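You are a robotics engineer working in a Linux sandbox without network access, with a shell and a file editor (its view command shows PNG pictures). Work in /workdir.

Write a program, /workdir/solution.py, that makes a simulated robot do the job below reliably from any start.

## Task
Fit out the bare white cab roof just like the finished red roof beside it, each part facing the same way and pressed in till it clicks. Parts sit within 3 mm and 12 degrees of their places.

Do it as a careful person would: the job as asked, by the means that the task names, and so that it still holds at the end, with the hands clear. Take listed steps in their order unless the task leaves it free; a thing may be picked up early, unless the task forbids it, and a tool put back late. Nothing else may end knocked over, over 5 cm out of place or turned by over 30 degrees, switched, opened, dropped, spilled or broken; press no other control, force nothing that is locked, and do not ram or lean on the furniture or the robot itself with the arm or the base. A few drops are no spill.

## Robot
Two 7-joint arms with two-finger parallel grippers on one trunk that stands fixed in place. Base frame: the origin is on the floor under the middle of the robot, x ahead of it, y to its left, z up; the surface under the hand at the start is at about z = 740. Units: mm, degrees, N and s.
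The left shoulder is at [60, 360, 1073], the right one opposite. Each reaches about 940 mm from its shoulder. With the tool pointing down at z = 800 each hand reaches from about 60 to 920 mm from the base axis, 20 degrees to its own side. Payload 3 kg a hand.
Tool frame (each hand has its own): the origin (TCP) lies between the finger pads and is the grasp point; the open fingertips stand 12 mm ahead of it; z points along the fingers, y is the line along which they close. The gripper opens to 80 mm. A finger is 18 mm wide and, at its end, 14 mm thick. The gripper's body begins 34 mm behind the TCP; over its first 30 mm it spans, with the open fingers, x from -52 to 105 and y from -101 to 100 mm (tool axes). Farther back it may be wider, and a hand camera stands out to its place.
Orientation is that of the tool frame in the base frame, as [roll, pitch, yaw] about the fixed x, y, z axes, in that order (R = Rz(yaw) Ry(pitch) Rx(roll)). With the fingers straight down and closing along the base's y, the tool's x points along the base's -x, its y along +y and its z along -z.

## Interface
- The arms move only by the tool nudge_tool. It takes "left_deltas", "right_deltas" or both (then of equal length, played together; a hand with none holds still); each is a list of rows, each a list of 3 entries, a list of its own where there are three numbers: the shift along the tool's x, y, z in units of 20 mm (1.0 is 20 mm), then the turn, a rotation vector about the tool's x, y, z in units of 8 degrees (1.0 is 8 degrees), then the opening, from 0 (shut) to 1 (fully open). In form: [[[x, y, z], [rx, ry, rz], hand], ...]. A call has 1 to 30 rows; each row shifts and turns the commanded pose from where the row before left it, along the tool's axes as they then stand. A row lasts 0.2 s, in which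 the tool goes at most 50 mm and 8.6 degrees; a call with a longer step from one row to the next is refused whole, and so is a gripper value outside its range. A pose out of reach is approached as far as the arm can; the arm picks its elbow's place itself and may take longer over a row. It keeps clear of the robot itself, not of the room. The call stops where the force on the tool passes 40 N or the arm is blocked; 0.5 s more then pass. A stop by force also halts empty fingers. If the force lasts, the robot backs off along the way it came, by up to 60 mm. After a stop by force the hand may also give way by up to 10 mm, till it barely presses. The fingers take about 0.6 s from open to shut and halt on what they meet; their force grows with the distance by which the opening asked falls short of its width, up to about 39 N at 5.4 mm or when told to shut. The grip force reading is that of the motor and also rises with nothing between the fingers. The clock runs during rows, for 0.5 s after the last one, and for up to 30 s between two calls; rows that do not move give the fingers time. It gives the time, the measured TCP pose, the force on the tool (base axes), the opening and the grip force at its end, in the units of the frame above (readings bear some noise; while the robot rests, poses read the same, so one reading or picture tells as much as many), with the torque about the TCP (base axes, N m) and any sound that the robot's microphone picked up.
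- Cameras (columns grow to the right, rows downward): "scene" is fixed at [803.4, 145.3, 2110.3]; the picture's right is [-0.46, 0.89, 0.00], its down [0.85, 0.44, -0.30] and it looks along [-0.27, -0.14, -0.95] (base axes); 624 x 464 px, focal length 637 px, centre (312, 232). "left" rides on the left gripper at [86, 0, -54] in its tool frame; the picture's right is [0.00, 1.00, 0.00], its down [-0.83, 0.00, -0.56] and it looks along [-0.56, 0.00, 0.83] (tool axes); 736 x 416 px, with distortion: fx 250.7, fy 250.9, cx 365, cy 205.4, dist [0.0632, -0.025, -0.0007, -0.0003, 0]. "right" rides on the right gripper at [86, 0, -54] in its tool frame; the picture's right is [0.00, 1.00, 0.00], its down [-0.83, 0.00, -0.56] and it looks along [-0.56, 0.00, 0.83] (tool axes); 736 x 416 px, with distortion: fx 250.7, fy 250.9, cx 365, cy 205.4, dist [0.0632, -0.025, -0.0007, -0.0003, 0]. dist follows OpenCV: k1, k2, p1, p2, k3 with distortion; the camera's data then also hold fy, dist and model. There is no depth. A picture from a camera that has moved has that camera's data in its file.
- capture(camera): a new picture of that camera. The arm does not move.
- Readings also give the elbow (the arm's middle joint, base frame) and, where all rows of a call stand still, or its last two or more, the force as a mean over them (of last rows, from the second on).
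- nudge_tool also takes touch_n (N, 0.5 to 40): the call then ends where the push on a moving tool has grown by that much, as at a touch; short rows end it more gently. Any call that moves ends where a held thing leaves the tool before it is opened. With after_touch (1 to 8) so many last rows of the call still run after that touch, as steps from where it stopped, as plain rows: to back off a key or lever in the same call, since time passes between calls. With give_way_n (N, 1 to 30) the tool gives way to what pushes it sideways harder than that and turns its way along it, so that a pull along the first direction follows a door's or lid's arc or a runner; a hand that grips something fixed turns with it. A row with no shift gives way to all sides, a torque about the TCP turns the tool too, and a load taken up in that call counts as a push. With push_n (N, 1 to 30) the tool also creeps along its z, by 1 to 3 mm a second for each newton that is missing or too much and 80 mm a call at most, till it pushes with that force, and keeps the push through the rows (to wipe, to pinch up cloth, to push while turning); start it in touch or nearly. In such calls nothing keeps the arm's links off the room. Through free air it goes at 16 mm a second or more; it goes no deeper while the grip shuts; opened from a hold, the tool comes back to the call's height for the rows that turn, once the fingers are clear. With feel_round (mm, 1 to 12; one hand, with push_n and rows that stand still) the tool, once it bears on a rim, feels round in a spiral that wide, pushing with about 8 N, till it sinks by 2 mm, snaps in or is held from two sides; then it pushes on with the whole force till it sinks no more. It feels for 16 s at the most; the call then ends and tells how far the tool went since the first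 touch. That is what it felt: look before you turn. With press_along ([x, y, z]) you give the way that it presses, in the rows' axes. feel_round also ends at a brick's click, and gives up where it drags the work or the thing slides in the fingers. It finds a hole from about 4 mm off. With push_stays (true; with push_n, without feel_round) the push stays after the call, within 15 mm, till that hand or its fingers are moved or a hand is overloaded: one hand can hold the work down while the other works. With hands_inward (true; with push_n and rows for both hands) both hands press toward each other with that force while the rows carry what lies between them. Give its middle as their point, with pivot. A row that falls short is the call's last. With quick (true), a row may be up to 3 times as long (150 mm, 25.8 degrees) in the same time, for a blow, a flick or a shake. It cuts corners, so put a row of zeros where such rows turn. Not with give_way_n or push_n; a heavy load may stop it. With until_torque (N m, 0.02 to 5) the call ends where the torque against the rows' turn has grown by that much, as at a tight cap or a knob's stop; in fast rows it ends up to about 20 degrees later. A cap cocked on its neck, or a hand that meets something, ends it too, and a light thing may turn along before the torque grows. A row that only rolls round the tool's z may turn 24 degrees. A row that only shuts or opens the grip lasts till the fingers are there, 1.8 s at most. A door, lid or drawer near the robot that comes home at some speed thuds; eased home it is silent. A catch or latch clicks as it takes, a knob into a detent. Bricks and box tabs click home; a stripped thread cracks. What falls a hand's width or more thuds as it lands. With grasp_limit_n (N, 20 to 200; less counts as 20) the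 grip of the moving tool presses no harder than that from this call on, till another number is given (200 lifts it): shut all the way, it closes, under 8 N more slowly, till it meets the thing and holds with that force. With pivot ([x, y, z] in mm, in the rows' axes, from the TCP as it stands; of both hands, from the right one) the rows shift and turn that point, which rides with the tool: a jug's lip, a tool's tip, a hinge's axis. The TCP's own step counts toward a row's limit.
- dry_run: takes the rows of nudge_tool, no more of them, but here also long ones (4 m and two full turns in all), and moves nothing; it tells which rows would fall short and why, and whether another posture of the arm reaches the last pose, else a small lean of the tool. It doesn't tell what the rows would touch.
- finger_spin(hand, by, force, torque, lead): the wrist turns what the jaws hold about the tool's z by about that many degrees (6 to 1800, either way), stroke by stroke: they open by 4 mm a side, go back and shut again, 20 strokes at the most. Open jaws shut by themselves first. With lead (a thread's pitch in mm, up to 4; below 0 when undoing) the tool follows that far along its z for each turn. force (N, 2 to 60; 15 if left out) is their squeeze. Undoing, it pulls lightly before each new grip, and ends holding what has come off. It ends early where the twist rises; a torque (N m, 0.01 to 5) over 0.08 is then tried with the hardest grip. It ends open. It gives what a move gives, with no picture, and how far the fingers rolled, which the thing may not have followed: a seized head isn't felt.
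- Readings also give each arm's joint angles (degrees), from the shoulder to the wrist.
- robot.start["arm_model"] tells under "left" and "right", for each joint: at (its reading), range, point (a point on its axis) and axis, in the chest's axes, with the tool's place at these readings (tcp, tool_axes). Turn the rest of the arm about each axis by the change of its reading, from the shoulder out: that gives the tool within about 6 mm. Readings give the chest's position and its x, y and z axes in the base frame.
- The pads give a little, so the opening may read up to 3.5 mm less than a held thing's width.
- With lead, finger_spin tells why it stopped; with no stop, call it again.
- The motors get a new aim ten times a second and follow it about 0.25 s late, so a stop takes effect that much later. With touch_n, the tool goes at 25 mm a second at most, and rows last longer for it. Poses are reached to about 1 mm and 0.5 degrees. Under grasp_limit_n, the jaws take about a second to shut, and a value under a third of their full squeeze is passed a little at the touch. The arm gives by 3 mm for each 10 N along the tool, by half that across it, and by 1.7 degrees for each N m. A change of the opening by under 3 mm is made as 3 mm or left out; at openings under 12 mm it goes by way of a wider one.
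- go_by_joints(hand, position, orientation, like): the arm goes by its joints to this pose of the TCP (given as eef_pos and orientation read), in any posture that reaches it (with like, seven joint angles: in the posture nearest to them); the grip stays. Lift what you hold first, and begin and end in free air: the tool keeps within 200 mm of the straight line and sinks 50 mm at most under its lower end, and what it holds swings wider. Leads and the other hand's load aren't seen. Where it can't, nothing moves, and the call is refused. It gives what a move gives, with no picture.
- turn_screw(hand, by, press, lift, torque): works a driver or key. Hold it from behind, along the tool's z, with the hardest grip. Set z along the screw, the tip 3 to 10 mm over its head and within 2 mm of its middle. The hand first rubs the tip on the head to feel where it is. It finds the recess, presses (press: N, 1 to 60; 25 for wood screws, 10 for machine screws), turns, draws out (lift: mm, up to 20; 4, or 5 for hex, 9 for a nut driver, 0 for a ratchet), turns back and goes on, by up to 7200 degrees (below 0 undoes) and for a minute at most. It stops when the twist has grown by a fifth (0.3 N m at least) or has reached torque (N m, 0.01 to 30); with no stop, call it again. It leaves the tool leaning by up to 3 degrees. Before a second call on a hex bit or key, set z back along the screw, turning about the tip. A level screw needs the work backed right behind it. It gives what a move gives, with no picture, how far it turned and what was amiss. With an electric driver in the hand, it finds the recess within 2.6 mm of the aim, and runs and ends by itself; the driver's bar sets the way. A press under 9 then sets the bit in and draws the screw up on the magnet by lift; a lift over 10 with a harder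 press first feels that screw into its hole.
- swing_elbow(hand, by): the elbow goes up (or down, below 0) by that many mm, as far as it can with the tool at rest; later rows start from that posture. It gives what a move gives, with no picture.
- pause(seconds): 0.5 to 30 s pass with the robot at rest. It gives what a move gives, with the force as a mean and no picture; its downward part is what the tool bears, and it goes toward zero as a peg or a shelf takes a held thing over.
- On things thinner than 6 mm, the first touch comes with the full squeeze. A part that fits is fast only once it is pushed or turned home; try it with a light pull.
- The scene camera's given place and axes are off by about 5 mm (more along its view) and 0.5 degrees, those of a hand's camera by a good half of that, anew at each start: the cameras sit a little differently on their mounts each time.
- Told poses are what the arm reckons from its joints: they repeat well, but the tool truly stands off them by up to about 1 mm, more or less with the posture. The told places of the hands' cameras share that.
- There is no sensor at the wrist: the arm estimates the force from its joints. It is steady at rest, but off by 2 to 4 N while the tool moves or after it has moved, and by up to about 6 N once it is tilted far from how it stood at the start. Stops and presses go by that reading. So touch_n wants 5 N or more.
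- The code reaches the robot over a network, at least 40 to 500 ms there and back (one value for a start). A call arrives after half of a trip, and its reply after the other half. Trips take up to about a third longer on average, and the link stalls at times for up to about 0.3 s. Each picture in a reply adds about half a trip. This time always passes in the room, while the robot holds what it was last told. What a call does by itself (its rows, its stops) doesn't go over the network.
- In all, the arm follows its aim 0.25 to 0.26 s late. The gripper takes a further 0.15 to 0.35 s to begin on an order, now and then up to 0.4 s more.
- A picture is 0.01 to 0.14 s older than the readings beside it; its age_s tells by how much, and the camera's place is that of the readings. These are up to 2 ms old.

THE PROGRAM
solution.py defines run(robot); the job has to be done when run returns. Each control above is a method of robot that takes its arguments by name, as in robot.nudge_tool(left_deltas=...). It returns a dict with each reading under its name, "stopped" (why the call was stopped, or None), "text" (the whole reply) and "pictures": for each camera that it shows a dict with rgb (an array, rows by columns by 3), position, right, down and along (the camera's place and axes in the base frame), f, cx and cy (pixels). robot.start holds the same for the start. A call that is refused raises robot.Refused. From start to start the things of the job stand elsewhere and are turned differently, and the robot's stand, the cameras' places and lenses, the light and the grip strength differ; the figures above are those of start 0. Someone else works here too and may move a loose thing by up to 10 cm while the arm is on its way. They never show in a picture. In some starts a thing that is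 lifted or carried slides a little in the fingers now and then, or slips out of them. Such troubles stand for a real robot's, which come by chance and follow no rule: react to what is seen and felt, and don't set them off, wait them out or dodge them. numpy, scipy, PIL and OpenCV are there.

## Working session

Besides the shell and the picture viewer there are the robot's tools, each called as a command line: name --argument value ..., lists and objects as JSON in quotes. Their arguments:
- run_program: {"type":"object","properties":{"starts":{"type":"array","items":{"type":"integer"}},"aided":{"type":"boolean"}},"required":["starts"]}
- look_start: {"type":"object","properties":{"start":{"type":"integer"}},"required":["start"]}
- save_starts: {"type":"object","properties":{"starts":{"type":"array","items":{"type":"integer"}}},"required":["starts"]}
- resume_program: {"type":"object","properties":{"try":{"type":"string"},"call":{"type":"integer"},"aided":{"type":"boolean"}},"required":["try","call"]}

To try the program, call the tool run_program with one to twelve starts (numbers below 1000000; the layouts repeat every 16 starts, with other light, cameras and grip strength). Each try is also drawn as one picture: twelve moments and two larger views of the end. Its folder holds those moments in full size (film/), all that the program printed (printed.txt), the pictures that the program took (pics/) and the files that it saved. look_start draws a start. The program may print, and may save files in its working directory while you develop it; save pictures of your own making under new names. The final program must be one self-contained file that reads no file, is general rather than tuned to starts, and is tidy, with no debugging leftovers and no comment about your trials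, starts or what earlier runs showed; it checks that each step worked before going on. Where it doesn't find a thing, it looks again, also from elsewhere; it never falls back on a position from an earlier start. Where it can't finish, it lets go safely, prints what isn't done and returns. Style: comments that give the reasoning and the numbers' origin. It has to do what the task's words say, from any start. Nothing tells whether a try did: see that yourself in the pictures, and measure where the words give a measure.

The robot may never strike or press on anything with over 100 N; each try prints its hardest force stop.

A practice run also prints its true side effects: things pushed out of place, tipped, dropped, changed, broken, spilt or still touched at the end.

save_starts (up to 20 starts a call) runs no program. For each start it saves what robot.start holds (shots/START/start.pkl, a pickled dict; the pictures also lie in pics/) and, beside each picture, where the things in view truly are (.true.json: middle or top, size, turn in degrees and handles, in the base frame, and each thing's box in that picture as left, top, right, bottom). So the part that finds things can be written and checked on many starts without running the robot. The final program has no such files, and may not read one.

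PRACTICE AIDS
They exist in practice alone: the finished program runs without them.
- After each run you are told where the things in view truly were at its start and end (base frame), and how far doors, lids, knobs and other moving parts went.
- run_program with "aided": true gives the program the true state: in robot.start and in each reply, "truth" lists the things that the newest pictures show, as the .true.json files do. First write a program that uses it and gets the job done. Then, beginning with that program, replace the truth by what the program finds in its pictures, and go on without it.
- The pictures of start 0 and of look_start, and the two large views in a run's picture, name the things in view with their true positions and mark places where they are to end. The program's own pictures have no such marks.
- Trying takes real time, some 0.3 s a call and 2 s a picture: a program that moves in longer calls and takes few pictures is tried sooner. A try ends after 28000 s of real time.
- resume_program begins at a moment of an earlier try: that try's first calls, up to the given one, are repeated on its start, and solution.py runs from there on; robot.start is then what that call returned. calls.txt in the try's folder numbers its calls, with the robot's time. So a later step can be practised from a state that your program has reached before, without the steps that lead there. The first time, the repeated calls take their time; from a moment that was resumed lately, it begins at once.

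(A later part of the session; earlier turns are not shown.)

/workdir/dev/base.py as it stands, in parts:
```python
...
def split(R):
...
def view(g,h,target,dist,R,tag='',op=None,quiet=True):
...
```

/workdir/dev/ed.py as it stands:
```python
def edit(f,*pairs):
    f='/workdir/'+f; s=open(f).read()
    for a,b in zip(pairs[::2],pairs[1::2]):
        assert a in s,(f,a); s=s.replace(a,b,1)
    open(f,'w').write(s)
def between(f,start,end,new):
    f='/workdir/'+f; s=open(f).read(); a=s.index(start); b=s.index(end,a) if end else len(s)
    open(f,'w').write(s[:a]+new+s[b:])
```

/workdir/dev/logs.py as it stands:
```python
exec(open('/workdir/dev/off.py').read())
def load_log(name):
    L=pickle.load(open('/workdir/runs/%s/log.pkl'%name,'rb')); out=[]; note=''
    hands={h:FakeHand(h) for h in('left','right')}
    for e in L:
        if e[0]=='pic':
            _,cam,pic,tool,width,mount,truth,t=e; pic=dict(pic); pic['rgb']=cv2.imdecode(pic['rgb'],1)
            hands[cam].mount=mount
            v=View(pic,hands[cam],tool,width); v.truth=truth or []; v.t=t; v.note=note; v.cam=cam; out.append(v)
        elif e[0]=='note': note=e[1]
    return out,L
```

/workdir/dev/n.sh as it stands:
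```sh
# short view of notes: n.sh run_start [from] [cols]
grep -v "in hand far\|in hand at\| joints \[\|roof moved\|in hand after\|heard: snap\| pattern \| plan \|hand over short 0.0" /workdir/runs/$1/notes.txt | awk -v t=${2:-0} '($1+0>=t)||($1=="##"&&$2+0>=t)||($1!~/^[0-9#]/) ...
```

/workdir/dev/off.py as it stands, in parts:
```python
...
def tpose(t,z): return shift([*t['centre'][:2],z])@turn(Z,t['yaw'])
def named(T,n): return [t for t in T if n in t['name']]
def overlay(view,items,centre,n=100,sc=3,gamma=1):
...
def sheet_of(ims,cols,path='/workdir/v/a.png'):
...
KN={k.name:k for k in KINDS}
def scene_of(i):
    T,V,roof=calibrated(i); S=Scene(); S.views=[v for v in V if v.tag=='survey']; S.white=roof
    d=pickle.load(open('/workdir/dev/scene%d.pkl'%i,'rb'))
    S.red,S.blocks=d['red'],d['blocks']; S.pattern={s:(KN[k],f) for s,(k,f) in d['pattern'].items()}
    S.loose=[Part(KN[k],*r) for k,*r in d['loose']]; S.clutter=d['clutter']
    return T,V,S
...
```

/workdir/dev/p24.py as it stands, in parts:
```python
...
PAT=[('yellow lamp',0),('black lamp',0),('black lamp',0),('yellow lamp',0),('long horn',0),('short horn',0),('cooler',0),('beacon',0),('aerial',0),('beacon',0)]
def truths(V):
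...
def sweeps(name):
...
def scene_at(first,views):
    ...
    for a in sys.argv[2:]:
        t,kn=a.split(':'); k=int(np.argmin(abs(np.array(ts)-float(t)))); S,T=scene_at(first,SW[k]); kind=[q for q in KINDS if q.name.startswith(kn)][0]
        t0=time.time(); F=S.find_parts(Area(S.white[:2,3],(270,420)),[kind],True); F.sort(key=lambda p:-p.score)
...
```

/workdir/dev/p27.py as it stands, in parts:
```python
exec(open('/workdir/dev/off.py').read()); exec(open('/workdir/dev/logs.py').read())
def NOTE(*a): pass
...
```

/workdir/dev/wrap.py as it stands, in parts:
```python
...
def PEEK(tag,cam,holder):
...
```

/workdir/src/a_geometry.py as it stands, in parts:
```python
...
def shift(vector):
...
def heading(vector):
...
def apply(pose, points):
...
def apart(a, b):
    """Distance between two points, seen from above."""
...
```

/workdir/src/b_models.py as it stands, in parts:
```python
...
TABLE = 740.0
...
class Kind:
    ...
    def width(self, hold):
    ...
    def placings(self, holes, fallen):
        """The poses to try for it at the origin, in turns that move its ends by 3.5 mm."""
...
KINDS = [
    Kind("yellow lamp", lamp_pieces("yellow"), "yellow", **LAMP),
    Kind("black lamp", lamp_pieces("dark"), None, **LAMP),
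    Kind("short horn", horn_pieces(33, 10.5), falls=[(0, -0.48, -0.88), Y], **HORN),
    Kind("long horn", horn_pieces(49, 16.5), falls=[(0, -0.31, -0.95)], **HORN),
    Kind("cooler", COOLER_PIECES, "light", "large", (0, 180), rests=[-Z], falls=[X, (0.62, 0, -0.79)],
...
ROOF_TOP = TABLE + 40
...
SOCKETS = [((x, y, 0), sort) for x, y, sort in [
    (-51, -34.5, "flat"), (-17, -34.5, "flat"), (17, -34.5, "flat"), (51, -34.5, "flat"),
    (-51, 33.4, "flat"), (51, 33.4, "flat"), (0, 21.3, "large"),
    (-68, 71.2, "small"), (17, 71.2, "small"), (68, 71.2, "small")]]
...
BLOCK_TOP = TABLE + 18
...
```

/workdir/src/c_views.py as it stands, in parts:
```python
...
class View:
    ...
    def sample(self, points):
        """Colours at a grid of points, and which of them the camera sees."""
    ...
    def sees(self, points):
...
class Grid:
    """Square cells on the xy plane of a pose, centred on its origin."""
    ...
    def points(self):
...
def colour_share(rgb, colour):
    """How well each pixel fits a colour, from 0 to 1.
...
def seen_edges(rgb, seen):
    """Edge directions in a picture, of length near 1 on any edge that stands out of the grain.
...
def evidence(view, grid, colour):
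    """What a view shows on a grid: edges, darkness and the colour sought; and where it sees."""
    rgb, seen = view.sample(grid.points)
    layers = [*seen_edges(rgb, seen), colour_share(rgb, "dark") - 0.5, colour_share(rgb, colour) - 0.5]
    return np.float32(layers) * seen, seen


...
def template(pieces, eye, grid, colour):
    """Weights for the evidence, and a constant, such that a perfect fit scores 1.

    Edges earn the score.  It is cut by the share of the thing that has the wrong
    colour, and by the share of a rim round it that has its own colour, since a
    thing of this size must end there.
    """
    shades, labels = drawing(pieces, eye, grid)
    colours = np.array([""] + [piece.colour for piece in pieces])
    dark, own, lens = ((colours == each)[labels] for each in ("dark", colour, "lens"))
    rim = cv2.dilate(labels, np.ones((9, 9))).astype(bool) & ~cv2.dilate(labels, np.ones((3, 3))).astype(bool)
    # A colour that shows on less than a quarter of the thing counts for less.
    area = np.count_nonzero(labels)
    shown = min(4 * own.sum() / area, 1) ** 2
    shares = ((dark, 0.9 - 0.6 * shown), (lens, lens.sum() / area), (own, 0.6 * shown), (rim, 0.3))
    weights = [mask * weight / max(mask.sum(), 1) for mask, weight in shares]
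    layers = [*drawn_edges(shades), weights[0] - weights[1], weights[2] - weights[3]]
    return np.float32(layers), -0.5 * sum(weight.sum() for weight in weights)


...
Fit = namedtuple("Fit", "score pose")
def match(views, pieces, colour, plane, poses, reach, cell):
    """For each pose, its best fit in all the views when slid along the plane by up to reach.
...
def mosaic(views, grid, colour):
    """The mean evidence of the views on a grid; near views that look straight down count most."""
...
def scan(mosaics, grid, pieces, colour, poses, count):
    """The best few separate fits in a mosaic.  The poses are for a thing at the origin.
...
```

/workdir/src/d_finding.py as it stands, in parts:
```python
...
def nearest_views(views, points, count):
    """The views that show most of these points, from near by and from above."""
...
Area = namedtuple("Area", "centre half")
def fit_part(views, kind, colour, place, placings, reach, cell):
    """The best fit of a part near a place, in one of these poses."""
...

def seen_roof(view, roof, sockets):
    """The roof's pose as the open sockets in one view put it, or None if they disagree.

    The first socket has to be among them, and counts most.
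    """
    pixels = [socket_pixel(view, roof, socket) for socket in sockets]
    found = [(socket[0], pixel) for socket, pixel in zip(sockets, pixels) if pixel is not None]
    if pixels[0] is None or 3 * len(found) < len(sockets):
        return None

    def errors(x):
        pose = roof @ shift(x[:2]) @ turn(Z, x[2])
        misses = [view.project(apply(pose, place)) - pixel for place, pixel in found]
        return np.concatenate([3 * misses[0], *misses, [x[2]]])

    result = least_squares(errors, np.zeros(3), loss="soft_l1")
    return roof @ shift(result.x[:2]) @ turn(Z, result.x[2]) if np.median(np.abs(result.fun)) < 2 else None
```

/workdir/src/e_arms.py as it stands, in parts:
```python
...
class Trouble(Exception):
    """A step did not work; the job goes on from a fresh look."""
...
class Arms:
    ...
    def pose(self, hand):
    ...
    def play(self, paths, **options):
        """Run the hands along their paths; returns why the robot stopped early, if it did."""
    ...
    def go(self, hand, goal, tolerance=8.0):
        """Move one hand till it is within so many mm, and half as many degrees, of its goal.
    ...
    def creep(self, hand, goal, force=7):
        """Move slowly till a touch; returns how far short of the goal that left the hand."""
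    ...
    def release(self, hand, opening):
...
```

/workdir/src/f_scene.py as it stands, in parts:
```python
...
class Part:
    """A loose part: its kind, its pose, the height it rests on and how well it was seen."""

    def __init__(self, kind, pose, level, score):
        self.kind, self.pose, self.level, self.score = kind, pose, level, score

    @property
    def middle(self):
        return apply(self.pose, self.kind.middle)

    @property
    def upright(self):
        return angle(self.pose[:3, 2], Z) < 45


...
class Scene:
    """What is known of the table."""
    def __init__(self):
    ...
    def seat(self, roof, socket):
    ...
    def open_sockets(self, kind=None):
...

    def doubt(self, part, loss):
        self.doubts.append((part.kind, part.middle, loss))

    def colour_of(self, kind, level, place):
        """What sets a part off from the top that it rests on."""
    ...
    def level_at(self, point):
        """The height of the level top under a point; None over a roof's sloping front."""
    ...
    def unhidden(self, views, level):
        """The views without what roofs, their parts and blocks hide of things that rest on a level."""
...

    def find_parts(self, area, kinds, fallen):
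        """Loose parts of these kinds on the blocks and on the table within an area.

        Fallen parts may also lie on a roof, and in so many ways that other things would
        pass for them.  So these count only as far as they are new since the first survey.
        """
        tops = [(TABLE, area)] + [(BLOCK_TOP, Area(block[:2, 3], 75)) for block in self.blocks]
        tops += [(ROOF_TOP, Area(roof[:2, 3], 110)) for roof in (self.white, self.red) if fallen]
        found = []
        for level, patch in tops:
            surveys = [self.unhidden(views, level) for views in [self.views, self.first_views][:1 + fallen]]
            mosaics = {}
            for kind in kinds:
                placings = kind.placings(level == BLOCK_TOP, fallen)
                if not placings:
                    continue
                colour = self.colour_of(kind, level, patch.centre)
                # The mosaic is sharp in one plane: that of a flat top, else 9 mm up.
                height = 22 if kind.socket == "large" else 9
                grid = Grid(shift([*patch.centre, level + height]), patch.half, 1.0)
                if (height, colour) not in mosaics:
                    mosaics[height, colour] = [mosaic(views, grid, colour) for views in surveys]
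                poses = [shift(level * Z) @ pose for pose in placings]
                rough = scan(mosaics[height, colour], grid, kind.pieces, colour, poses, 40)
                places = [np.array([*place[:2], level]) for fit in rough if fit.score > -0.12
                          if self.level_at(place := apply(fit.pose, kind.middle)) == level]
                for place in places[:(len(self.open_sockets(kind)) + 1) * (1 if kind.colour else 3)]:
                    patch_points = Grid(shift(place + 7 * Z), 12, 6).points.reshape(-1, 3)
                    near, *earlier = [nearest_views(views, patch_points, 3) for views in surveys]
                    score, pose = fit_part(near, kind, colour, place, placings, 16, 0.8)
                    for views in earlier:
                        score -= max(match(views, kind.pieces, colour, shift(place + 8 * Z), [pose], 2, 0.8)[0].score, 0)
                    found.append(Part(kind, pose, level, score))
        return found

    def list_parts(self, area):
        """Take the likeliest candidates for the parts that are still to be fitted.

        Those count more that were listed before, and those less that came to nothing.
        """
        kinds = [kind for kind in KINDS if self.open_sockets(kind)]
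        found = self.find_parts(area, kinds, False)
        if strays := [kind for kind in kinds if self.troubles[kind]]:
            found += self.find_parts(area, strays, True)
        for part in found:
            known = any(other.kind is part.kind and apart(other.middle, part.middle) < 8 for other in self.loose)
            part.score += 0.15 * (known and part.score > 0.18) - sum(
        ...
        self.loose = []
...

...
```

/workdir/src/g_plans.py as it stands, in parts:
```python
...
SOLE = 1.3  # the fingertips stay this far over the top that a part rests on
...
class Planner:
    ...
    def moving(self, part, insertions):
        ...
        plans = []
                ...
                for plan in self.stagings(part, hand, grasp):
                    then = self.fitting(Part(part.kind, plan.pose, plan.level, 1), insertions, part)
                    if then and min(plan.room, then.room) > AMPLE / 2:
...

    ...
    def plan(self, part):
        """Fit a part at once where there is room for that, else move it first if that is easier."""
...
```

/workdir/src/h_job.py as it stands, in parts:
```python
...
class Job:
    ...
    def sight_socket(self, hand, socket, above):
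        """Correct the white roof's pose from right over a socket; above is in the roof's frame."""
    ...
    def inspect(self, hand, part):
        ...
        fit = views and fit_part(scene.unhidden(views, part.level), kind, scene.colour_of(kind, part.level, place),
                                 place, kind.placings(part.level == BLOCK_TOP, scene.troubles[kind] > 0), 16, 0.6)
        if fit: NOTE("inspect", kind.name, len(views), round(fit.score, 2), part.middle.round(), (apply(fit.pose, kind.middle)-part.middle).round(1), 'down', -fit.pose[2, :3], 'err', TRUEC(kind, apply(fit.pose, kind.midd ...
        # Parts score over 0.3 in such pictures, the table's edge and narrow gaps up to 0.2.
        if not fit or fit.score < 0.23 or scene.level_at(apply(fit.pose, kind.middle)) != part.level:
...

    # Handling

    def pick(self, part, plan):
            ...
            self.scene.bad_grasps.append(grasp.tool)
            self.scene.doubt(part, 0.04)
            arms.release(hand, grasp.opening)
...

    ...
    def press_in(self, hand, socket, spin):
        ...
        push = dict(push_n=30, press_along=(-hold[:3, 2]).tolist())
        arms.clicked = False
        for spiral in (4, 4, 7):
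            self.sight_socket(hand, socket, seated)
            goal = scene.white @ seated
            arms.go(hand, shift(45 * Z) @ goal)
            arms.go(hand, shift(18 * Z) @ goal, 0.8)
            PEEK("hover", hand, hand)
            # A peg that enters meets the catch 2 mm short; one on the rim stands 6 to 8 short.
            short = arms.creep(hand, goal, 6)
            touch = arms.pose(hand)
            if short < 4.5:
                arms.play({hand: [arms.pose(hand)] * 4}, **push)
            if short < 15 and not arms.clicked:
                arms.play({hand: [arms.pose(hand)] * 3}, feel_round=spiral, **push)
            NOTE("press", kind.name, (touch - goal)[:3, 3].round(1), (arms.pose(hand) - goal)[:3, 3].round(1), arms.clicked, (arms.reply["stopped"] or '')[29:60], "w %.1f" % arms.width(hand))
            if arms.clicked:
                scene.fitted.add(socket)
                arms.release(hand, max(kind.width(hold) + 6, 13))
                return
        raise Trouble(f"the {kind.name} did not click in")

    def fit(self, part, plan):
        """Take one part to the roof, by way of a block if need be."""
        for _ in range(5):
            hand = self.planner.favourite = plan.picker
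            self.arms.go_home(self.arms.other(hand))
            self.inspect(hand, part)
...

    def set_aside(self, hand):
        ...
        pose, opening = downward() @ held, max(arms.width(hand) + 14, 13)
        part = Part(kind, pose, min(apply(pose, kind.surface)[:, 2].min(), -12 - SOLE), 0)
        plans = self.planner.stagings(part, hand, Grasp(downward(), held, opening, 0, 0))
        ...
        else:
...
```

```bash
cd /workdir; bash dev/n.sh 017_start25 0 200 | grep -v "socket (\|in hand hover\|^ File\|^ [a-z~^*]" | head -64 | cut -c1-190
```

```text
 91 stock []
 143 inspect black lamp 3 0.52 [757. 102. 746.] [ 0.2 -0.7 0. ] down [-0. -1. -0.] err [-0. -0.5 -0.5]
 161 pick black lamp left short 0.0 width 28.5/30.0 room 3.6
 195 inspect black lamp 3 0.52 [635. -80. 764.] [-0.2 0.2 0. ] down [-0. -1. -0.] err [-0.4 -0.9 -0.5]
 210 pick black lamp right short 0.0 width 6.2/7.0 room 4.0
 248 INJECT DROP black lamp left [613. 107. 907.]
 252 TROUBLE the black lamp slipped out of the left hand
 279 stock [('black lamp', [729.0, 273.0, 746.0], (0.49), ([-0.5, 0.7, -0.5])), ('black lamp', [609.0, 106.0, 786.0], (0.33), ([-0.6, -0.3, -1.2]))]
 327 inspect black lamp 3 0.36 [609. 106. 786.] [-0.4 -0.1 0. ] down [-0. 1. -0.07] err [-0.2 -0.2 -1.2]
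 338 pick black lamp left short 0.0 width 6.1/7.0 room 4.0
 385 press black lamp [ 0. -0. 4.7] [ 1.1 1.5 -2.1] True : w 12.5
 412 inspect black lamp 3 0.32 [729. 273. 746.] [-0.3 0.4 0. ] down [-0. -1. -0.] err [-0.1 0.3 -0.5]
 424 pick black lamp left short 0.0 width 6.2/7.0 room 3.6
 427 INJECT DROP black lamp left [730. 256. 896.]
 434 TROUBLE the black lamp slipped out of the left hand
 460 stock [('black lamp', [723.0, 67.0, 786.0], (0.43), ([-0.5, -0. , -0.5]))]
 508 inspect black lamp 3 0.47 [723. 67. 786.] [-0.9 0.3 0. ] down [-0. -1. -0.] err [ 0.4 -0.3 -0.5]
 525 pick black lamp left short 0.0 width 16.3/18.0 room 3.6
 557 inspect black lamp 3 0.49 [677. 259. 764.] [ 0.6 -0.1 0. ] down [-0. -1. -0.] err [ 0.6 0.2 -0.5]
 573 pick black lamp left short 0.0 width 6.2/7.0 room 4.0
 618 press black lamp [0.2 0.5 3.3] [0.7 1.4 1.3] True w 12.5
 656 inspect beacon 3 0.5 [525. 94. 748.] [-0.2 -0.1 0. ] down [ 1. -0. 0.1] err [ 0.9 -0.1 0.2]
 675 pick beacon left short 0.0 width 14.7/16.1 room 3.7
 707 inspect beacon 3 0.58 [677. 259. 766.] [ 0.5 -0.3 0. ] down [ 1. -0. 0.1] err [0.7 0.3 0.2]
 721 pick beacon left short 0.0 width 4.2/5.0 room 4.0
 738 INJECT DROP beacon right [620. -19. 975.]
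 742 TROUBLE the beacon slipped out of the right hand
 771 stock [('beacon', [743.0, 210.0, 748.0], (0.62), ([0.1, 0.5, 0.2])), ('beacon', [607.0, -20.0, 748.0], (0.52), ([-0.3, -0.3, 0.2]))]
 819 inspect beacon 3 0.56 [607. -20. 748.] [-0.3 0.2 0. ] down [ 1. -0. 0.1] err [ 0. -0.4 0.2]
 841 pick beacon right short 0.0 width 14.7/21.3 room 2.7
 848 INJECT DROP beacon right [634. -80. 896.]
 ## 852 heard: thud
 852 TROUBLE the beacon slipped out of the right hand
 878 stock [('beacon', [743.0, 210.0, 748.0], (0.72), ([-0.3, -0.2, 0.2])), ('beacon', [525.0, 10.0, 748.0], (0.61), ([-0.4, 0.2, 0.2]))]
 928 inspect beacon 3 0.56 [525. 10. 748.] [-0.3 0.2 0. ] down [ 1. -0. 0.1] err [-0.1 0. 0.2]
 938 pick beacon left short 0.0 width 4.2/5.0 room 4.0
 968 INJECT DROP beacon right [ 621. -38. 1011.]
 973 TROUBLE the beacon slipped out of the right hand
 997 stock [('beacon', [743.0, 211.0, 748.0], (0.71), ([-0.3, -0.6, 0.2])), ('beacon', [630.0, -17.0, 748.0], (0.57), ([ 0.5, -0.1, 0.2])), ('short horn', [895.0, 211.0, 747.0], (0.0), ([-89
 1046 inspect yellow lamp 3 0.5 [757. 159. 746.] [-0.6 0.2 0. ] down [-0. -1. -0.] err [ 0.2 0. -0.5]
 1061 pick yellow lamp left short 0.0 width 6.1/7.0 room 3.7
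 1108 press yellow lamp [ 0.7 -0.1 6.9] [-0.2 -1.3 0.4] True : w 12.5
 1134 inspect yellow lamp 2 0.57 [557. 220. 746.] [1.2 0.5 0. ] down [-0. -1. -0.] err [-0.5 -0.2 -0.5]
 1148 pick yellow lamp left short 0.0 width 27.8/29.6 room 3.0
 1183 inspect yellow lamp 3 0.55 [677. 259. 764.] [ 0.7 -0.2 0. ] down [-0. -1. -0.] err [ 0.3 0.3 -0.5]
 1197 pick yellow lamp left short 0.0 width 6.2/7.0 room 3.3
 1239 press yellow lamp [ 0.6 -0.1 2.4] [ 0.8 -0.2 0.7] True w 12.5
 1267 inspect long horn 3 0.46 [ 685. -171. 747.] [0.2 0.8 0. ] down [-1. -0. -0.] err [-0.1 -0.4 0. ]
 1283 pick long horn right short 0.0 width 13.6/15.4 room 3.7
 1314 inspect long horn 3 0.4 [635. -81. 765.] [0.1 1.5 0. ] down [-1. -0. -0.] err [ 0.1 -0.2 0. ]
 1330 pick long horn right short 0.0 width 3.4/4.0 room 4.0
 1373 press long horn [ 0.1 -0.3 8.9] [ 0.9 -0.2 -0.6] True w 12.5
 1400 inspect cooler 3 0.63 [ 614. -188. 752.] [-0.3 0.6 0. ] down [-0. -0. -1.] err [-0.2 -0.1 -0.5]
 1414 pick cooler right short 0.0 width 47.4/48.0 room 4.0
 1430 press cooler [ 0.4 -0.2 0.6] [ 0.5 -0.1 0.4] True w 47.4
 1473 inspect beacon 3 0.48 [630. -17. 748.] [-0. 0.7 0. ] down [ 1. -0. 0.1] err [ 0.5 -0.7 0.2]
 1498 pick beacon left short 0.0 width 14.9/16.0 room 3.4
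Traceback (most recent call last):
RuntimeError: dev time limit
```

```bash
cd /workdir; bash dev/n.sh 017_start19 0 260 | grep -v "socket (\|in hand hover\|^ File\|^ [a-z~^*]" | grep "long horn\|INJECT\|##" | cut -c1-230 | head -30; echo; bash dev/n.sh 017_start30 0 200 | grep -v "socket (\|in hand hover\|^ File\|^ [a-z~^*]" | grep "yellow\|INJECT\|##" | cut -c1-190
```

```text
 344 INJECT DROP beacon left [320. 122. 897.]
 610 inspect long horn 3 0.46 [ 561. -258. 747.] [-0.2 0. 0. ] down [-1. -0. -0.] err [-0.6 -0.6 0. ]
 626 pick long horn right short 0.0 width 13.5/15.3 room 3.8
 628 INJECT DROP long horn right [ 556. -258. 896.]
 632 TROUBLE the long horn slipped out of the right hand
 654 stock [('long horn', [424.0, -314.0, 747.0], (0.38), ([-0.4, 0.8, 0. ])), ('beacon', [518.0, 406.0, 796.0], (0.01), ([ 12.1, -486. , -8.5]))]
 697 inspect long horn 3 0.42 [ 424. -314. 747.] [-0.1 0.6 0. ] down [ 1. -0. -0.] err [-0.3 0.1 0. ]
 711 pick long horn right short 0.0 width 13.5/15.2 room 3.7
 746 inspect long horn 3 0.38 [487. 159. 765.] [ 0.6 -0.7 0. ] down [ 1. -0. -0.] err [-0.9 0.8 0. ]
 757 pick long horn left short 0.0 width 3.3/4.0 room 4.0
 779 INJECT DROP long horn right [ 500. -35. 1012.]
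 783 TROUBLE the long horn slipped out of the right hand
 802 stock [('long horn', [592.0, -5.0, 747.0], (0.11), ([-435.6, 48.6, -694. ]))]
 842 inspect long horn 2 0.1 [592. -5. 747.] [2.1 0.5 0. ] down [ 1. -0. -0.] err [-437.7 48. -694. ]
 842 TROUBLE the long horn is not where it seemed to be
 862 stock [('black lamp', [324.0, 257.0, 746.0], (0.21), ([-9.3, -5.2, -0.5])), ('cooler', [362.0, -275.0, 752.0], (0.17), ([ 0.5, 0.4, -0.5])), ('long horn', [696.0, -5.0, 747.0], (0.11), ([-540.1, 49.1, -694. ]))]
 1020 INJECT DROP black lamp left [297. 250. 896.]
 1047 stock [('black lamp', [359.0, 233.0, 746.0], (0.39), ([-0.3, 0. , -0.5])), ('long horn', [592.0, 104.0, 747.0], (0.11), ([-437.2, -58.5, -694. ]))]
 1160 inspect long horn 2 0.11 [592. 104. 747.] [1.3 0.5 0. ] down [-1. -0. -0.] err [-438.5 -59. -694. ]
 1160 TROUBLE the long horn is not where it seemed to be
 1179 stock [('long horn', [545.0, -88.0, 788.0], (0.02), ([-390.3, 133.4, -735.1]))]
 1228 inspect long horn 3 -0.18 [545. -88. 788.] [ 1.1 19.2 -1.1] down [ 1. -0. -0.] err [-391.4 114.2 -734. ]
 1228 TROUBLE the long horn is not where it seemed to be
 1252 stock [('long horn', [593.0, 81.0, 747.0], (0.03), ([-437.6, -36. , -694. ]))]
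 1292 inspect long horn 2 0.03 [593. 81. 747.] [ 0.9 13.5 0. ] down [-1. -0. -0.] err [-438.5 -49.5 -694. ]
 1292 TROUBLE the long horn is not where it seemed to be
 1313 stock [('long horn', [696.0, 106.0, 747.0], (0.09), ([-541.1, -60.5, -694. ]))]
 1361 inspect long horn 3 0.12 [696. 106. 747.] [ 1.5 -1.7 0. ] down [ 1. -0. -0.] err [-542.5 -58.8 -694. ]
 1361 TROUBLE the long horn is not where it seemed to be
 1384 stock [('beacon', [518.0, 407.0, 796.0], (0.15), ([ 11.2, -486.8, -8.5])), ('long horn', [547.0, -54.0, 788.0], (0.02), ([-392.2, 99.1, -735.1]))]

 183 INJECT DROP black lamp right [562. -16. 970.]
 650 INJECT DROP beacon left [634. 195. 896.]
 945 inspect yellow lamp 3 0.51 [452. 190. 746.] [-0.5 -0.6 0. ] down [-0. -1. -0.] err [ 0.6 0.3 -0.5]
 956 pick yellow lamp left short 0.0 width 5.8/7.0 room 4.0
 991 INJECT DROP yellow lamp right [524. -2. 908.]
 996 TROUBLE the yellow lamp slipped out of the right hand
 1025 stock [('yellow lamp', [489.0, 270.0, 746.0], (0.55), ([ 6.7, -8.3, -0.5])), ('yellow lamp', [477.0, 178.0, 764.0], (0.01), ([ 18.5, 84. , -18.2]))]
 1075 inspect yellow lamp 3 -0.09 [477. 178. 764.] [ 12.7 -10.8 0. ] down [-0. 1. -0.07] err [ 5.8 94.9 -18.2]
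 1075 TROUBLE the yellow lamp is not where it seemed to be
 1105 stock [('yellow lamp', [489.0, 270.0, 746.0], (0.54), ([ 6.7, -8.3, -0.5])), ('yellow lamp', [626.0, 458.0, 795.0], (0.08), ([-130.5, -195.9, -49. ]))]
 1156 inspect yellow lamp 3 0.53 [489. 270. 746.] [ 6. -7.9 -0.3] down [-0. 1. -0.07] err [ 0.7 -0.4 -0.2]
 1181 pick yellow lamp left short 0.0 width 21.4/23.4 room 2.9
 1211 inspect yellow lamp 3 0.57 [587. 209. 764.] [ 0.4 -0.2 0. ] down [-0. 1. -0.07] err [ 1.1 -0.3 -0.2]
 1229 pick yellow lamp left short 0.0 width 6.0/7.0 room 4.0
 1255 INJECT DROP yellow lamp right [ 560. -33. 1009.]
 1261 TROUBLE the yellow lamp slipped out of the right hand
 1286 stock [('aerial', [610.0, -188.0, 793.0], (0.15), ([ 0.5, -0.7, 0. ])), ('yellow lamp', [799.0, 413.0, 746.0], (0.02), ([-272.1, -347.6, 40.8]))]
 1355 INJECT DROP short horn left [595. 211. 895.]
 1386 stock [('short horn', [589.0, 208.0, 765.0], (0.34), ([-0.6, 0.1, 0. ])), ('yellow lamp', [478.0, 237.0, 764.0], (0.0), ([ 49.4, -171.8, 22.8]))]
```

```bash
cd /workdir; grep " stock " runs/017_start30/notes.txt | head -4 | sed 's/array//g; s/  */ /g' | cut -c1-250; cat > dev/p34.py <<'EOF'
exec(open('/workdir/dev/logs.py').read())
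V,L=load_log('017_start30'); ims=[]; p=np.array([496,262,746.])
vs=[v for v in V if v.sees(p[None])>0 and norm(v.eye-p)<270]
for v in vs[:2]+[v for v in vs if 700<v.t<1160][::4][:6]:
    ims.append(overlay(v,[],p,70,4,0.7)); print(round(v.t),[(t['centre'],t['yaw'],t['tilt']) for t in v.truth if 'spot' in t['name'] and apart(t['centre'],p)<20])
sheet_of(ims,4)
EOF
python3 dev/p34.py
```

```text
 97 stock []
 222 stock [('black lamp', [568.0, -95.0, 746.0], (0.61), ([-0.7, 0.3, -0.2])), ('black lamp', [439.0, 295.0, 746.0], (0.54), ([-0.6, -0.2, -0.5]))]
 678 stock [('beacon', [408.0, 188.0, 748.0], (0.71), ([-0.1, -0.1, 0.2])), ('beacon', [828.0, 132.0, 748.0], (0.55), ([-0.5, 0.1, 0.2]))]
 1025 stock [('yellow lamp', [489.0, 270.0, 746.0], (0.55), ([ 6.7, -8.3, -0.5])), ('yellow lamp', [477.0, 178.0, 764.0], (0.01), ([ 18.5, 84. , -18.2]))]
9 [([496.0, 262.0, 746.0], -117.0, 90)]
89 [([496.0, 262.0, 746.0], -117.0, 90)]
721 [([496.0, 262.0, 746.0], -117.0, 90)]
1008 [([496.0, 262.0, 746.0], -117.0, 90)]
1142 [([496.0, 262.0, 746.0], -117.0, 90)]
```

View /workdir/v/a.png

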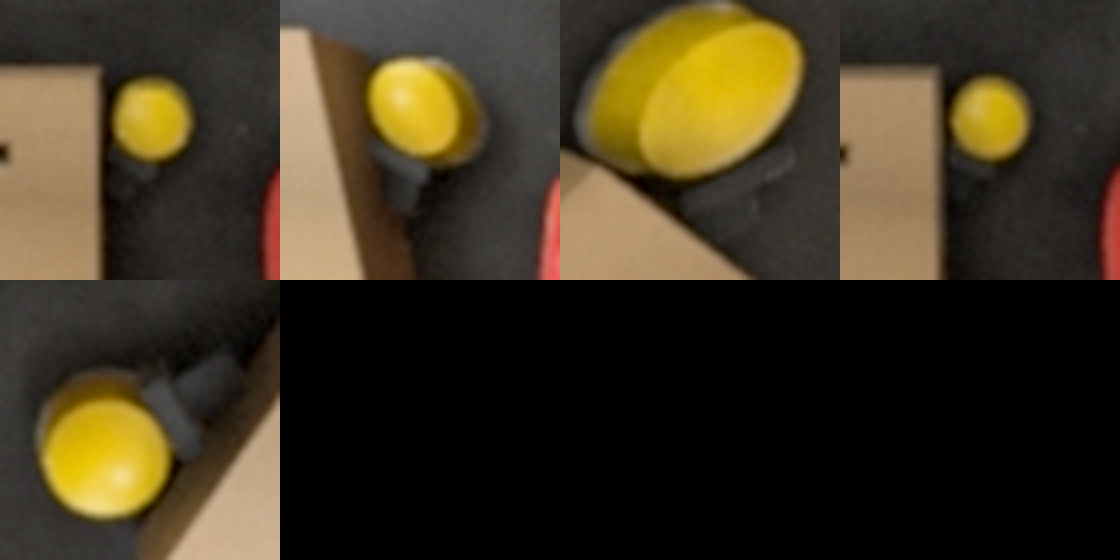

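```bash
cd /workdir; python3 - <<'EOF'
exec(open('/workdir/dev/ed.py').read())
edit('src/c_views.py','''    """What a view shows on a grid: edges, darkness and the colour sought; and where it sees."""
    rgb, seen = view.sample(grid.points)
    layers = [*seen_edges(rgb, seen), colour_share(rgb, "dark") - 0.5, colour_share(rgb, colour) - 0.5]
''','''    """What a view shows on a grid: edges, darkness, the colour sought and white; and where it sees."""
    rgb, seen = view.sample(grid.points)
    layers = [*seen_edges(rgb, seen), *[colour_share(rgb, each) - 0.5 for each in ("dark", colour, "light")]]
''','''    shares = ((dark, 0.9 - 0.6 * shown), (lens, lens.sum() / area), (own, 0.6 * shown), (rim, 0.3))
''','''    shares = ((dark, 0.9 - 0.6 * shown), (own, 0.6 * shown), (rim, 0.3), (lens, lens.sum() / area))
''','weights[0] - weights[1], weights[2] - weights[3]]','weights[0], weights[1] - weights[2], weights[3]]')
edit('src/f_scene.py','kind.placings(level == BLOCK_TOP, fallen)','kind.placings(level > TABLE, fallen)')
edit('src/h_job.py','kind.placings(part.level == BLOCK_TOP,','kind.placings(part.level > TABLE,')
between('src/h_job.py','        arms.clicked = False\n','    def fit(self','''        arms.clicked = False
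        try:
            for spiral in (4, 4, 7):
                self.sight_socket(hand, socket, seated)
                goal = scene.white @ seated
                arms.go(hand, shift(45 * Z) @ goal)
                arms.go(hand, shift(18 * Z) @ goal, 0.8)
                PEEK("hover", hand, hand)
                # A peg that enters meets the catch 2 mm short; one on the rim stands 6 to 8 short.
                short = arms.creep(hand, goal, 6)
                touch = arms.pose(hand)
                if short < 4.5:
                    arms.play({hand: [arms.pose(hand)] * 4}, **push)
                if short < 15 and not arms.clicked:
                    arms.play({hand: [arms.pose(hand)] * 3}, feel_round=spiral, **push)
                NOTE("press", kind.name, (touch - goal)[:3, 3].round(1), (arms.pose(hand) - goal)[:3, 3].round(1), arms.clicked, (arms.reply["stopped"] or '')[29:60], "w %.1f" % arms.width(hand))
                if arms.clicked:
                    arms.release(hand, max(kind.width(hold) + 6, 13))
                    return
        finally:
            # The click counts even if the part left the fingers with it.
            if arms.clicked:
                scene.fitted.add(socket)
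        raise Trouble(f"the {kind.name} did not click in")

''')
EOF
cat > dev/p35.py <<'EOF'
# replay every logged lamp inspect with all rests, both colours; print only disagreements / thin margins
__name__='x'; exec(open('/workdir/dev/p24.py').read())
import re
def NOTE(*a): pass
for name in sys.argv[1:]:
    V,L=load_log(name); n=0
    for e in L:
        if e[0]=='pic': n+=1
        if e[0]=='note' and ' inspect ' in e[1] and ' lamp ' in e[1]:
            m=re.match(r' *(\d+) inspect (\w+ \w+) (\d) (\S+) \[(.*?)\]',e[1]); p=np.array(m[5].split(),float)
            if float(m[4])<0.28: continue
            views=V[n-int(m[3]):n]; T=truths(V[:n][::-1][:60]+V[:30]); S=Scene(); S.pattern={s:(KN[k],f) for s,(k,f) in zip(SOCKETS,PAT)}
            S.white=tpose(named(T,'bare')[0],780); S.red=tpose(named(T,'finished')[0],780); S.blocks=[tpose(named(T,b)[0],758) for b in ('lamp block','horn block')]
            level=740 if p[2]<757 else 758 if p[2]<779 else 780; place=np.array([*p[:2],level]); vs=S.unhidden(views,level); R=[]
            for kind in KINDS[:2]:
                F=match(vs,kind.pieces,S.colour_of(kind,level,place),shift(place+8*Z),[shift(place)@q for q in kind.placings(level>740,True)],12,.7)
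                D={}
                for f in F:
                    k=kind.name[0]+''.join('%+d'%x for x in (-f.pose[2,:3]).round()); D[k]=max(D.get(k,-9),f.score)
                R+=D.items()
            R.sort(key=lambda r:-r[1]); print(name[4:],m[1],m[2][0],level,' '.join('%s:%.2f'%r for r in R[:3]),flush=True)
EOF
(python3 dev/p35.py 017_start30 016_start23 > /tmp/o1 &  python3 dev/p35.py 017_start25 017_start16 017_start19 > /tmp/o2; wait); cat /tmp/o1 /tmp/o2; python3 dev/p24.py 017_start30 1025:yellow
```

```text
start30 148 b 740 b+0-1+0:0.46 b-1+0+0:0.17 b+1+0+0:0.16
start30 270 b 740 b+0+1+0:0.63 y+0+1+0:0.62 b+0-1+0:0.11
start30 328 b 758 y+0+1+0:0.53 b+0+1+0:0.52 y+0+0-1:0.02
start30 415 b 740 b+0-1+0:0.43 b-1+0+0:0.15 b+0+0-1:0.14
start30 945 y 740 y+0-1+0:0.51 y-1+0+0:0.33 y+1+0+0:0.29
start30 1156 y 740 y+0-1+0:0.52 y-1+0+0:0.37 y+1+0+0:0.27
start30 1211 y 758 y+0-1+0:0.50 y-1+0+0:0.32 y+1+0+0:0.22
start23 245 y 740 y+0-1+0:0.32 y-1+0+0:0.23 y+1+0+0:0.22
start23 351 y 758 y+0-1+0:0.60 y+1+0+0:0.43 y+0+0-1:0.29
start23 384 y 758 y+0-1+0:0.55 y+1+0+0:0.42 y-1+0+0:0.30
start23 451 y 740 y+0-1+0:0.53 y-1+0+0:0.32 y+1+0+0:0.28
start23 504 y 758 y+0-1+0:0.57 y-1+0+0:0.32 y+1+0+0:0.21
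start23 751 b 740 b+0-1+0:0.40 b+0+0-1:0.18 b-1+0+0:0.18
start23 796 b 758 b+0-1+0:0.49 b-1+0+0:0.27 b+0+0-1:0.23
start23 862 b 740 b+0-1+0:0.31 b+0+0-1:0.19 b-1+0+0:0.15
start23 910 b 758 b+0-1+0:0.54 b+1+0+0:0.25 b-1+0+0:0.19
start23 993 b 740 b+0+1+0:0.59 y+0+1+0:0.58 b+0-1+0:0.07
start23 1064 b 740 b+0+1+0:0.55 y+0+1+0:0.52 b+0-1+0:0.06
start25 143 b 740 b+0-1+0:0.50 b+0+0-1:0.14 b+1+0+0:0.14
start25 195 b 758 b+0-1+0:0.41 b+1+0+0:0.25 b-1+0+0:0.25
start25 327 b 780 y+0+1+0:0.38 b+0+1+0:0.36 b+0-1+0:-0.06
start25 412 b 740 b+0-1+0:0.31 b+0+0-1:0.21 b+1+0+0:0.13
start25 508 b 780 b+0-1+0:0.47 b+0+0-1:0.25 b+1+0+0:0.19
start25 557 b 758 b+0-1+0:0.48 b+0+0-1:0.27 b-1+0+0:0.22
start25 1046 y 740 y+0-1+0:0.47 y-1+0+0:0.29 y+1+0+0:0.22
start25 1134 y 740 y+0-1+0:0.54 y+1+0+0:0.37 y-1+0+0:0.37
start25 1183 y 758 y+0-1+0:0.52 y-1+0+0:0.33 y+1+0+0:0.23
start16 126 b 740 b+0-1+0:0.29 b+0+0-1:0.17 b-1+0+0:0.12
start16 172 b 758 b+0-1+0:0.44 b+1+0+0:0.21 b-1+0+0:0.18
start16 261 b 758 b+0-1+0:0.45 b+1+0+0:0.24 b-1+0+0:0.19
start16 332 b 740 b+0-1+0:0.33 b+0+0-1:0.17 b-1+0+0:0.14
start16 356 b 740 b+0-1+0:0.26 b+0+0-1:0.12 b+1+0+0:0.10
start16 400 b 758 b+0-1+0:0.40 b-1+0+0:0.24 b+1+0+0:0.20
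start16 478 y 740 y+0-1+0:0.51 y+1+0+0:0.30 y-1+0+0:0.27
start16 523 y 758 y+0-1+0:0.49 y+1+0+0:0.30 y-1+0+0:0.30
start16 747 y 740 y+0-1+0:0.52 y-1+0+0:0.30 y+1+0+0:0.30
start19 119 b 740 b+0-1+0:0.43 b+0+0-1:0.18 b-1+0+0:0.17
start19 190 y 740 y+0-1+0:0.50 y+1+0+0:0.32 y-1+0+0:0.29
start19 260 y 740 y+0-1+0:0.53 y+1+0+0:0.31 y-1+0+0:0.28
start19 1007 b 740 b+0-1+0:0.35 b+0+0-1:0.15 b+1+0+0:0.14
start19 1093 b 740 b+0-1+0:0.44 b+0+0-1:0.16 b+1+0+0:0.14
[222.0, 678.0, 1025.0, 1105.0, 1286.0, 1386.0]
1025.0 yellow lamp 34s truth [([496.0, 262.0, 746.0], 90)]
     [630. -23. 787.] 0.03 [-0. -0. -1.]
     [633. 113. 787.] 0.03 [-0. -0. -1.]
     [642. 324. 787.] 0.01 [-0. -0. -1.]
     [628. 460. 787.] 0.01 [-0. -0. -1.]
```

```bash
cd /workdir; python3 - <<'EOF'
exec(open('/workdir/dev/ed.py').read())
edit('src/f_scene.py','''    def doubt(self, part, loss):
        self.doubts.append((part.kind, part.middle, loss))
''','''    def doubt(self, part):
        """Mark a candidate down for later surveys; only a little if it was plainly seen."""
        self.doubts.append((part.kind, part.middle, 0.04 if part.score > 0.28 else 0.18))
''')
between('src/h_job.py','        # Parts score over 0.3 in such','    # Handling','''        # Parts score over 0.28 in such pictures, the table's edge and narrow gaps up to 0.2.
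        if not fit or fit.score < 0.2 or scene.level_at(apply(fit.pose, kind.middle)) != part.level:
            part.score = 0
            scene.loose.remove(part)
            scene.doubt(part)
            raise Trouble(f"the {kind.name} is not where it seemed to be")
        part.score, part.pose = fit

''')
edit('src/h_job.py','self.scene.doubt(part, 0.04)','self.scene.doubt(part)','self.scene.doubt(part, 0.04)','self.scene.doubt(part)')
edit('dev/p24.py',"S,T=scene_at(first,SW[k]); kind=","S,T=scene_at(first,SW[k]); S.fitted-={SOCKETS[int(x)] for x in __import__('os').environ.get('OPEN','')}; kind=")
EOF
OPEN=03 python3 dev/p24.py 017_start30 1025:yellow 1286:yellow; grep -h "inspect black lamp" runs/017*/notes.txt | awk '{print $6}' | sort -n | head -8 | tr '\n' ' '
```

```text
[222.0, 678.0, 1025.0, 1105.0, 1286.0, 1386.0]
1025.0 yellow lamp 32s truth [([496.0, 262.0, 746.0], 90)]
     [630. -23. 787.] 0.03 [-0. -0. -1.]
     [633. 113. 787.] 0.03 [-0. -0. -1.]
     [642. 324. 787.] 0.01 [-0. -0. -1.]
     [628. 460. 787.] 0.01 [-0. -0. -1.]
1286.0 yellow lamp 35s truth [([750.0, -114.0, 747.0], 82)]
     [526.  -3. 787.] 0.27 [-0. -0. -1.]
     [644. 324. 787.] 0.08 [-0. -0. -1.]
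     [630. 459. 787.] 0.08 [-0. -0. -1.]
     [799. 413. 746.] 0.03 [-0.   1.  -0.1]
0.29 0.3 0.32 0.34 0.35 0.36 0.42 0.44 
```

```bash
cd /workdir; cat > dev/p36.py <<'EOF'
__name__='x'; exec(open('/workdir/dev/p24.py').read())
V,first,SW,ts=sweeps('017_start30'); ims=[]
for k in (2,3,4):
    S,T=scene_at(first,SW[k]); S.fitted-={SOCKETS[0],SOCKETS[3]}; print(ts[k],[(t['centre'],t['tilt'],t['yaw']) for t in named(T,'spot')],[SOCKETS.index(s) for s in S.fitted])
    kind=KINDS[0]; grid=Grid(shift([*S.white[:2,3],789]),110,1.)
    M=[mosaic(S.unhidden(v,780),grid,'yellow') for v in (S.views,first)]
    print([(apply(f.pose,kind.middle).round().tolist(),round(float(f.score),2)) for f in scan(M,grid,kind.pieces,'yellow',[shift(780*Z)@p for p in kind.placings(True,True)],6)])
    ims.append(cv2.resize(np.dstack([(np.clip(x,0,1)*255).astype(np.uint8) for x in (M[0][3]+.5,np.hypot(*M[0][:2]),M[0][2]+.5)]),None,fx=1.7,fy=1.7))
sheet_of(ims,3)
EOF
python3 dev/p36.py
```

```text
1025.0 [([526.0, -2.0, 790.0], 3, -91.0), ([526.0, 31.0, 787.0], 0, -91.0), ([527.0, 65.0, 787.0], 0, -91.0), ([496.0, 262.0, 746.0], 90, -117.0)] [7, 1, 4, 2, 9]
[([629.0, -22.0, 795.0], 0.19), ([632.0, 115.0, 787.0], 0.18), ([527.0, 67.0, 795.0], -0.02), ([526.0, 30.0, 795.0], -0.02), ([638.0, -3.0, 786.0], -0.03), ([640.0, 60.0, 786.0], -0.04)]
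1105.0 [([526.0, -2.0, 790.0], 3, -91.0), ([526.0, 31.0, 787.0], 0, -91.0), ([527.0, 65.0, 787.0], 0, -91.0), ([496.0, 262.0, 746.0], 90, -117.0)] [7, 1, 4, 2, 9]
[([629.0, -22.0, 795.0], 0.2), ([631.0, 114.0, 787.0], 0.18), ([526.0, 32.0, 795.0], -0.01), ([640.0, 59.0, 786.0], -0.03), ([526.0, 67.0, 795.0], -0.03), ([640.0, 44.0, 786.0], -0.04)]
1286.0 [([525.0, -3.0, 788.0], 0, -90.0), ([526.0, 31.0, 787.0], 0, -91.0), ([527.0, 65.0, 787.0], 0, -91.0), ([750.0, -114.0, 747.0], 82, 102.0)] [7, 1, 4, 2, 9]
[([526.0, -2.0, 787.0], 0.32), ([633.0, 114.0, 787.0], 0.2), ([631.0, -22.0, 795.0], 0.19), ([597.0, 99.0, 795.0], 0.05), ([525.0, 31.0, 787.0], 0.04), ([525.0, 65.0, 795.0], 0.02)]
```

View /workdir/v/a.png

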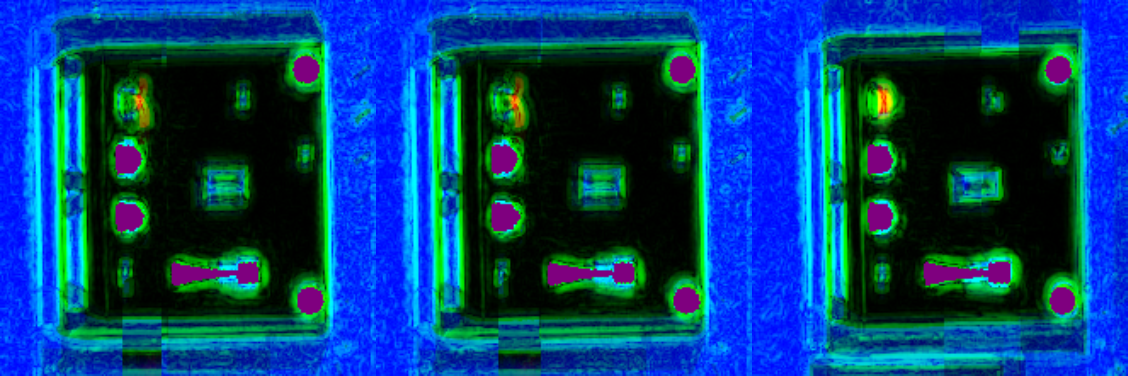

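```bash
cd /workdir; python3 - <<'EOF'
exec(open('/workdir/dev/ed.py').read())
between('src/f_scene.py','    def find_parts','    def list_parts','''    def find_parts(self, area, kinds, fallen):
        """Loose parts of these kinds on the blocks and on the table within an area.

        Fallen parts may also lie on a roof, and in so many ways that other things would
        pass for them.  So these count only as far as they are new since the first survey.
        """
        tops = [(TABLE, area)] + [(BLOCK_TOP, Area(block[:2, 3], 75)) for block in self.blocks]
        tops += [(ROOF_TOP, Area(roof[:2, 3], 110)) for roof in (self.white, self.red) if fallen]
        found = []
        for level, patch in tops:
            surveys = [self.unhidden(views, level) for views in [self.views, self.first_views][:1 + fallen]]
            mosaics = {}
            for kind in kinds:
                placings = kind.placings(level > TABLE, fallen)
                if not placings:
                    continue
                colour = self.colour_of(kind, level, patch.centre)
                # The mosaic is sharp in one plane: that of a flat top, else 9 mm up.
                height = 22 if kind.socket == "large" else 9
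                grid = Grid(shift([*patch.centre, level + height]), patch.half, 1.0)
                if (height, colour) not in mosaics:
                    mosaics[height, colour] = [mosaic(views, grid, colour) for views in surveys]
                poses = [shift(level * Z) @ pose for pose in placings]
                rough = scan(mosaics[height, colour], grid, kind.pieces, colour, poses, 40)
                for place in self.likely_places(kind, rough, level, patch):
                    found.append(Part(kind, level, *fit_new_part(surveys, kind, colour, place, placings)))
        return found

    def likely_places(self, kind, rough, level, patch):
        """The places on one top that are worth a proper fit; more for a dark part, which is faint."""
        sockets = [self.seat(self.white, socket)[:3, 3] for socket in self.open_sockets(kind)]
        middles = [apply(fit.pose, kind.middle) for fit in rough if fit.score > -0.12]
        places = [np.array([*middle[:2], level]) for middle in middles if self.level_at(middle) == level]
        # A part that slips out over its socket may drop into it, unclicked.
        return places[:(len(sockets) + 1) * (1 if kind.colour else 3)] + [
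            place for place in sockets if level == ROOF_TOP and apart(place, patch.centre) < patch.half]

''')
edit('src/f_scene.py','''    def __init__(self, kind, pose, level, score):
        self.kind, self.pose, self.level, self.score = kind, pose, level, score''','''    def __init__(self, kind, level, score, pose):
        self.kind, self.level, self.score, self.pose = kind, level, score, pose''','"""A loose part: its kind, its pose, the height it rests on and how well it was seen."""','"""A loose part: its kind, the height it rests on, how well it was seen and its pose."""')
edit('src/g_plans.py','Part(part.kind, plan.pose, plan.level, 1)','Part(part.kind, plan.level, 1, plan.pose)')
edit('src/h_job.py','Part(kind, pose, min(apply(pose, kind.surface)[:, 2].min(), -12 - SOLE), 0)','Part(kind, min(apply(pose, kind.surface)[:, 2].min(), -12 - SOLE), 0, pose)')
edit('src/d_finding.py','''def seen_roof(''','''def fit_new_part(surveys, kind, colour, place, placings):
    """A part's fit in the first of the surveys, marked down by what it scores in the others."""
    around = Grid(shift(place + 7 * Z), 12, 6).points.reshape(-1, 3)
    latest, *earlier = [nearest_views(views, around, 3) for views in surveys]
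    score, pose = fit_part(latest, kind, colour, place, placings, 16, 0.8)
    for views in earlier:
        score -= max(match(views, kind.pieces, colour, shift(place + 8 * Z), [pose], 2, 0.8)[0].score, 0)
    return Fit(score, pose)


def seen_roof(''')
edit('dev/off.py',"Part(KN[k],*r) for k,*r in d['loose']","Part(KN[k],r[1],r[2],r[0]) for k,*r in d['loose']")
EOF
grep -n "Part(" src/*.py | cut -c1-110; OPEN=03 python3 dev/p24.py 017_start30 1025:yellow
```

```text
src/f_scene.py:140:                    found.append(Part(kind, level, *fit_new_part(surveys, kind, colour, pla
src/g_plans.py:168:                    then = self.fitting(Part(part.kind, plan.level, 1, plan.pose), insertio
src/h_job.py:258:        part = Part(kind, min(apply(pose, kind.surface)[:, 2].min(), -12 - SOLE), 0, pose)
[222.0, 678.0, 1025.0, 1105.0, 1286.0, 1386.0]
1025.0 yellow lamp 38s truth [([496.0, 262.0, 746.0], 90)]
     [630. -23. 787.] 0.03 [-0. -0. -1.]
     [633. 113. 787.] 0.03 [-0. -0. -1.]
     [642. 324. 787.] 0.01 [-0. -0. -1.]
     [628. 460. 787.] 0.01 [-0. -0. -1.]
```

```bash
cd /workdir; cat > dev/p37.py <<'EOF'
__name__='x'; exec(open('/workdir/dev/p24.py').read())
V,first,SW,ts=sweeps('017_start30'); ims=[]
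for k in (2,4):
    S,T=scene_at(first,SW[k]); S.fitted-={SOCKETS[0],SOCKETS[3]}; kind=KINDS[0]
    place=S.seat(S.white,SOCKETS[3])[:3,3]; su=[S.unhidden(v,780) for v in (S.views,first)]
    for up in (0,1.5,3):
        P=[shift(up*Z)@p for p in kind.placings(True,True)]
        f=fit_new_part(su[:1],kind,'yellow',place,P); g=fit_new_part(su,kind,'yellow',place,P); print(up,'%.2f %.2f'%(f.score,g.score),apply(f.pose,kind.middle),-f.pose[2,:3],heading(f.pose[:3,0]))
    for v in nearest_views(su[0],Grid(shift(place + 7 * Z), 12, 6).points.reshape(-1, 3),3): ims.append(overlay(v,[(kind.pieces,f.pose)],place+12*Z,50,5))
sheet_of(ims,6)
EOF
python3 dev/p37.py
```

```text
0 0.01 0.01 [527.42   0.66 787.  ] [-0. -0. -1.] -81.78947368421055
1.5 0.16 0.16 [526.79  -0.31 788.5 ] [-0. -0. -1.] -81.78947368421055
3 0.24 0.24 [526.32  -1.09 790.  ] [-0. -0. -1.] -81.78947368421055
0 0.27 0.27 [525.85  -2.72 787.  ] [-0. -0. -1.] -92.54049658239464
1.5 0.31 0.31 [525.74  -2.87 788.5 ] [-0. -0. -1.] -92.30639138355592
3 0.25 0.25 [525.67  -2.81 790.  ] [-0. -0. -1.] -91.69908803385508
```

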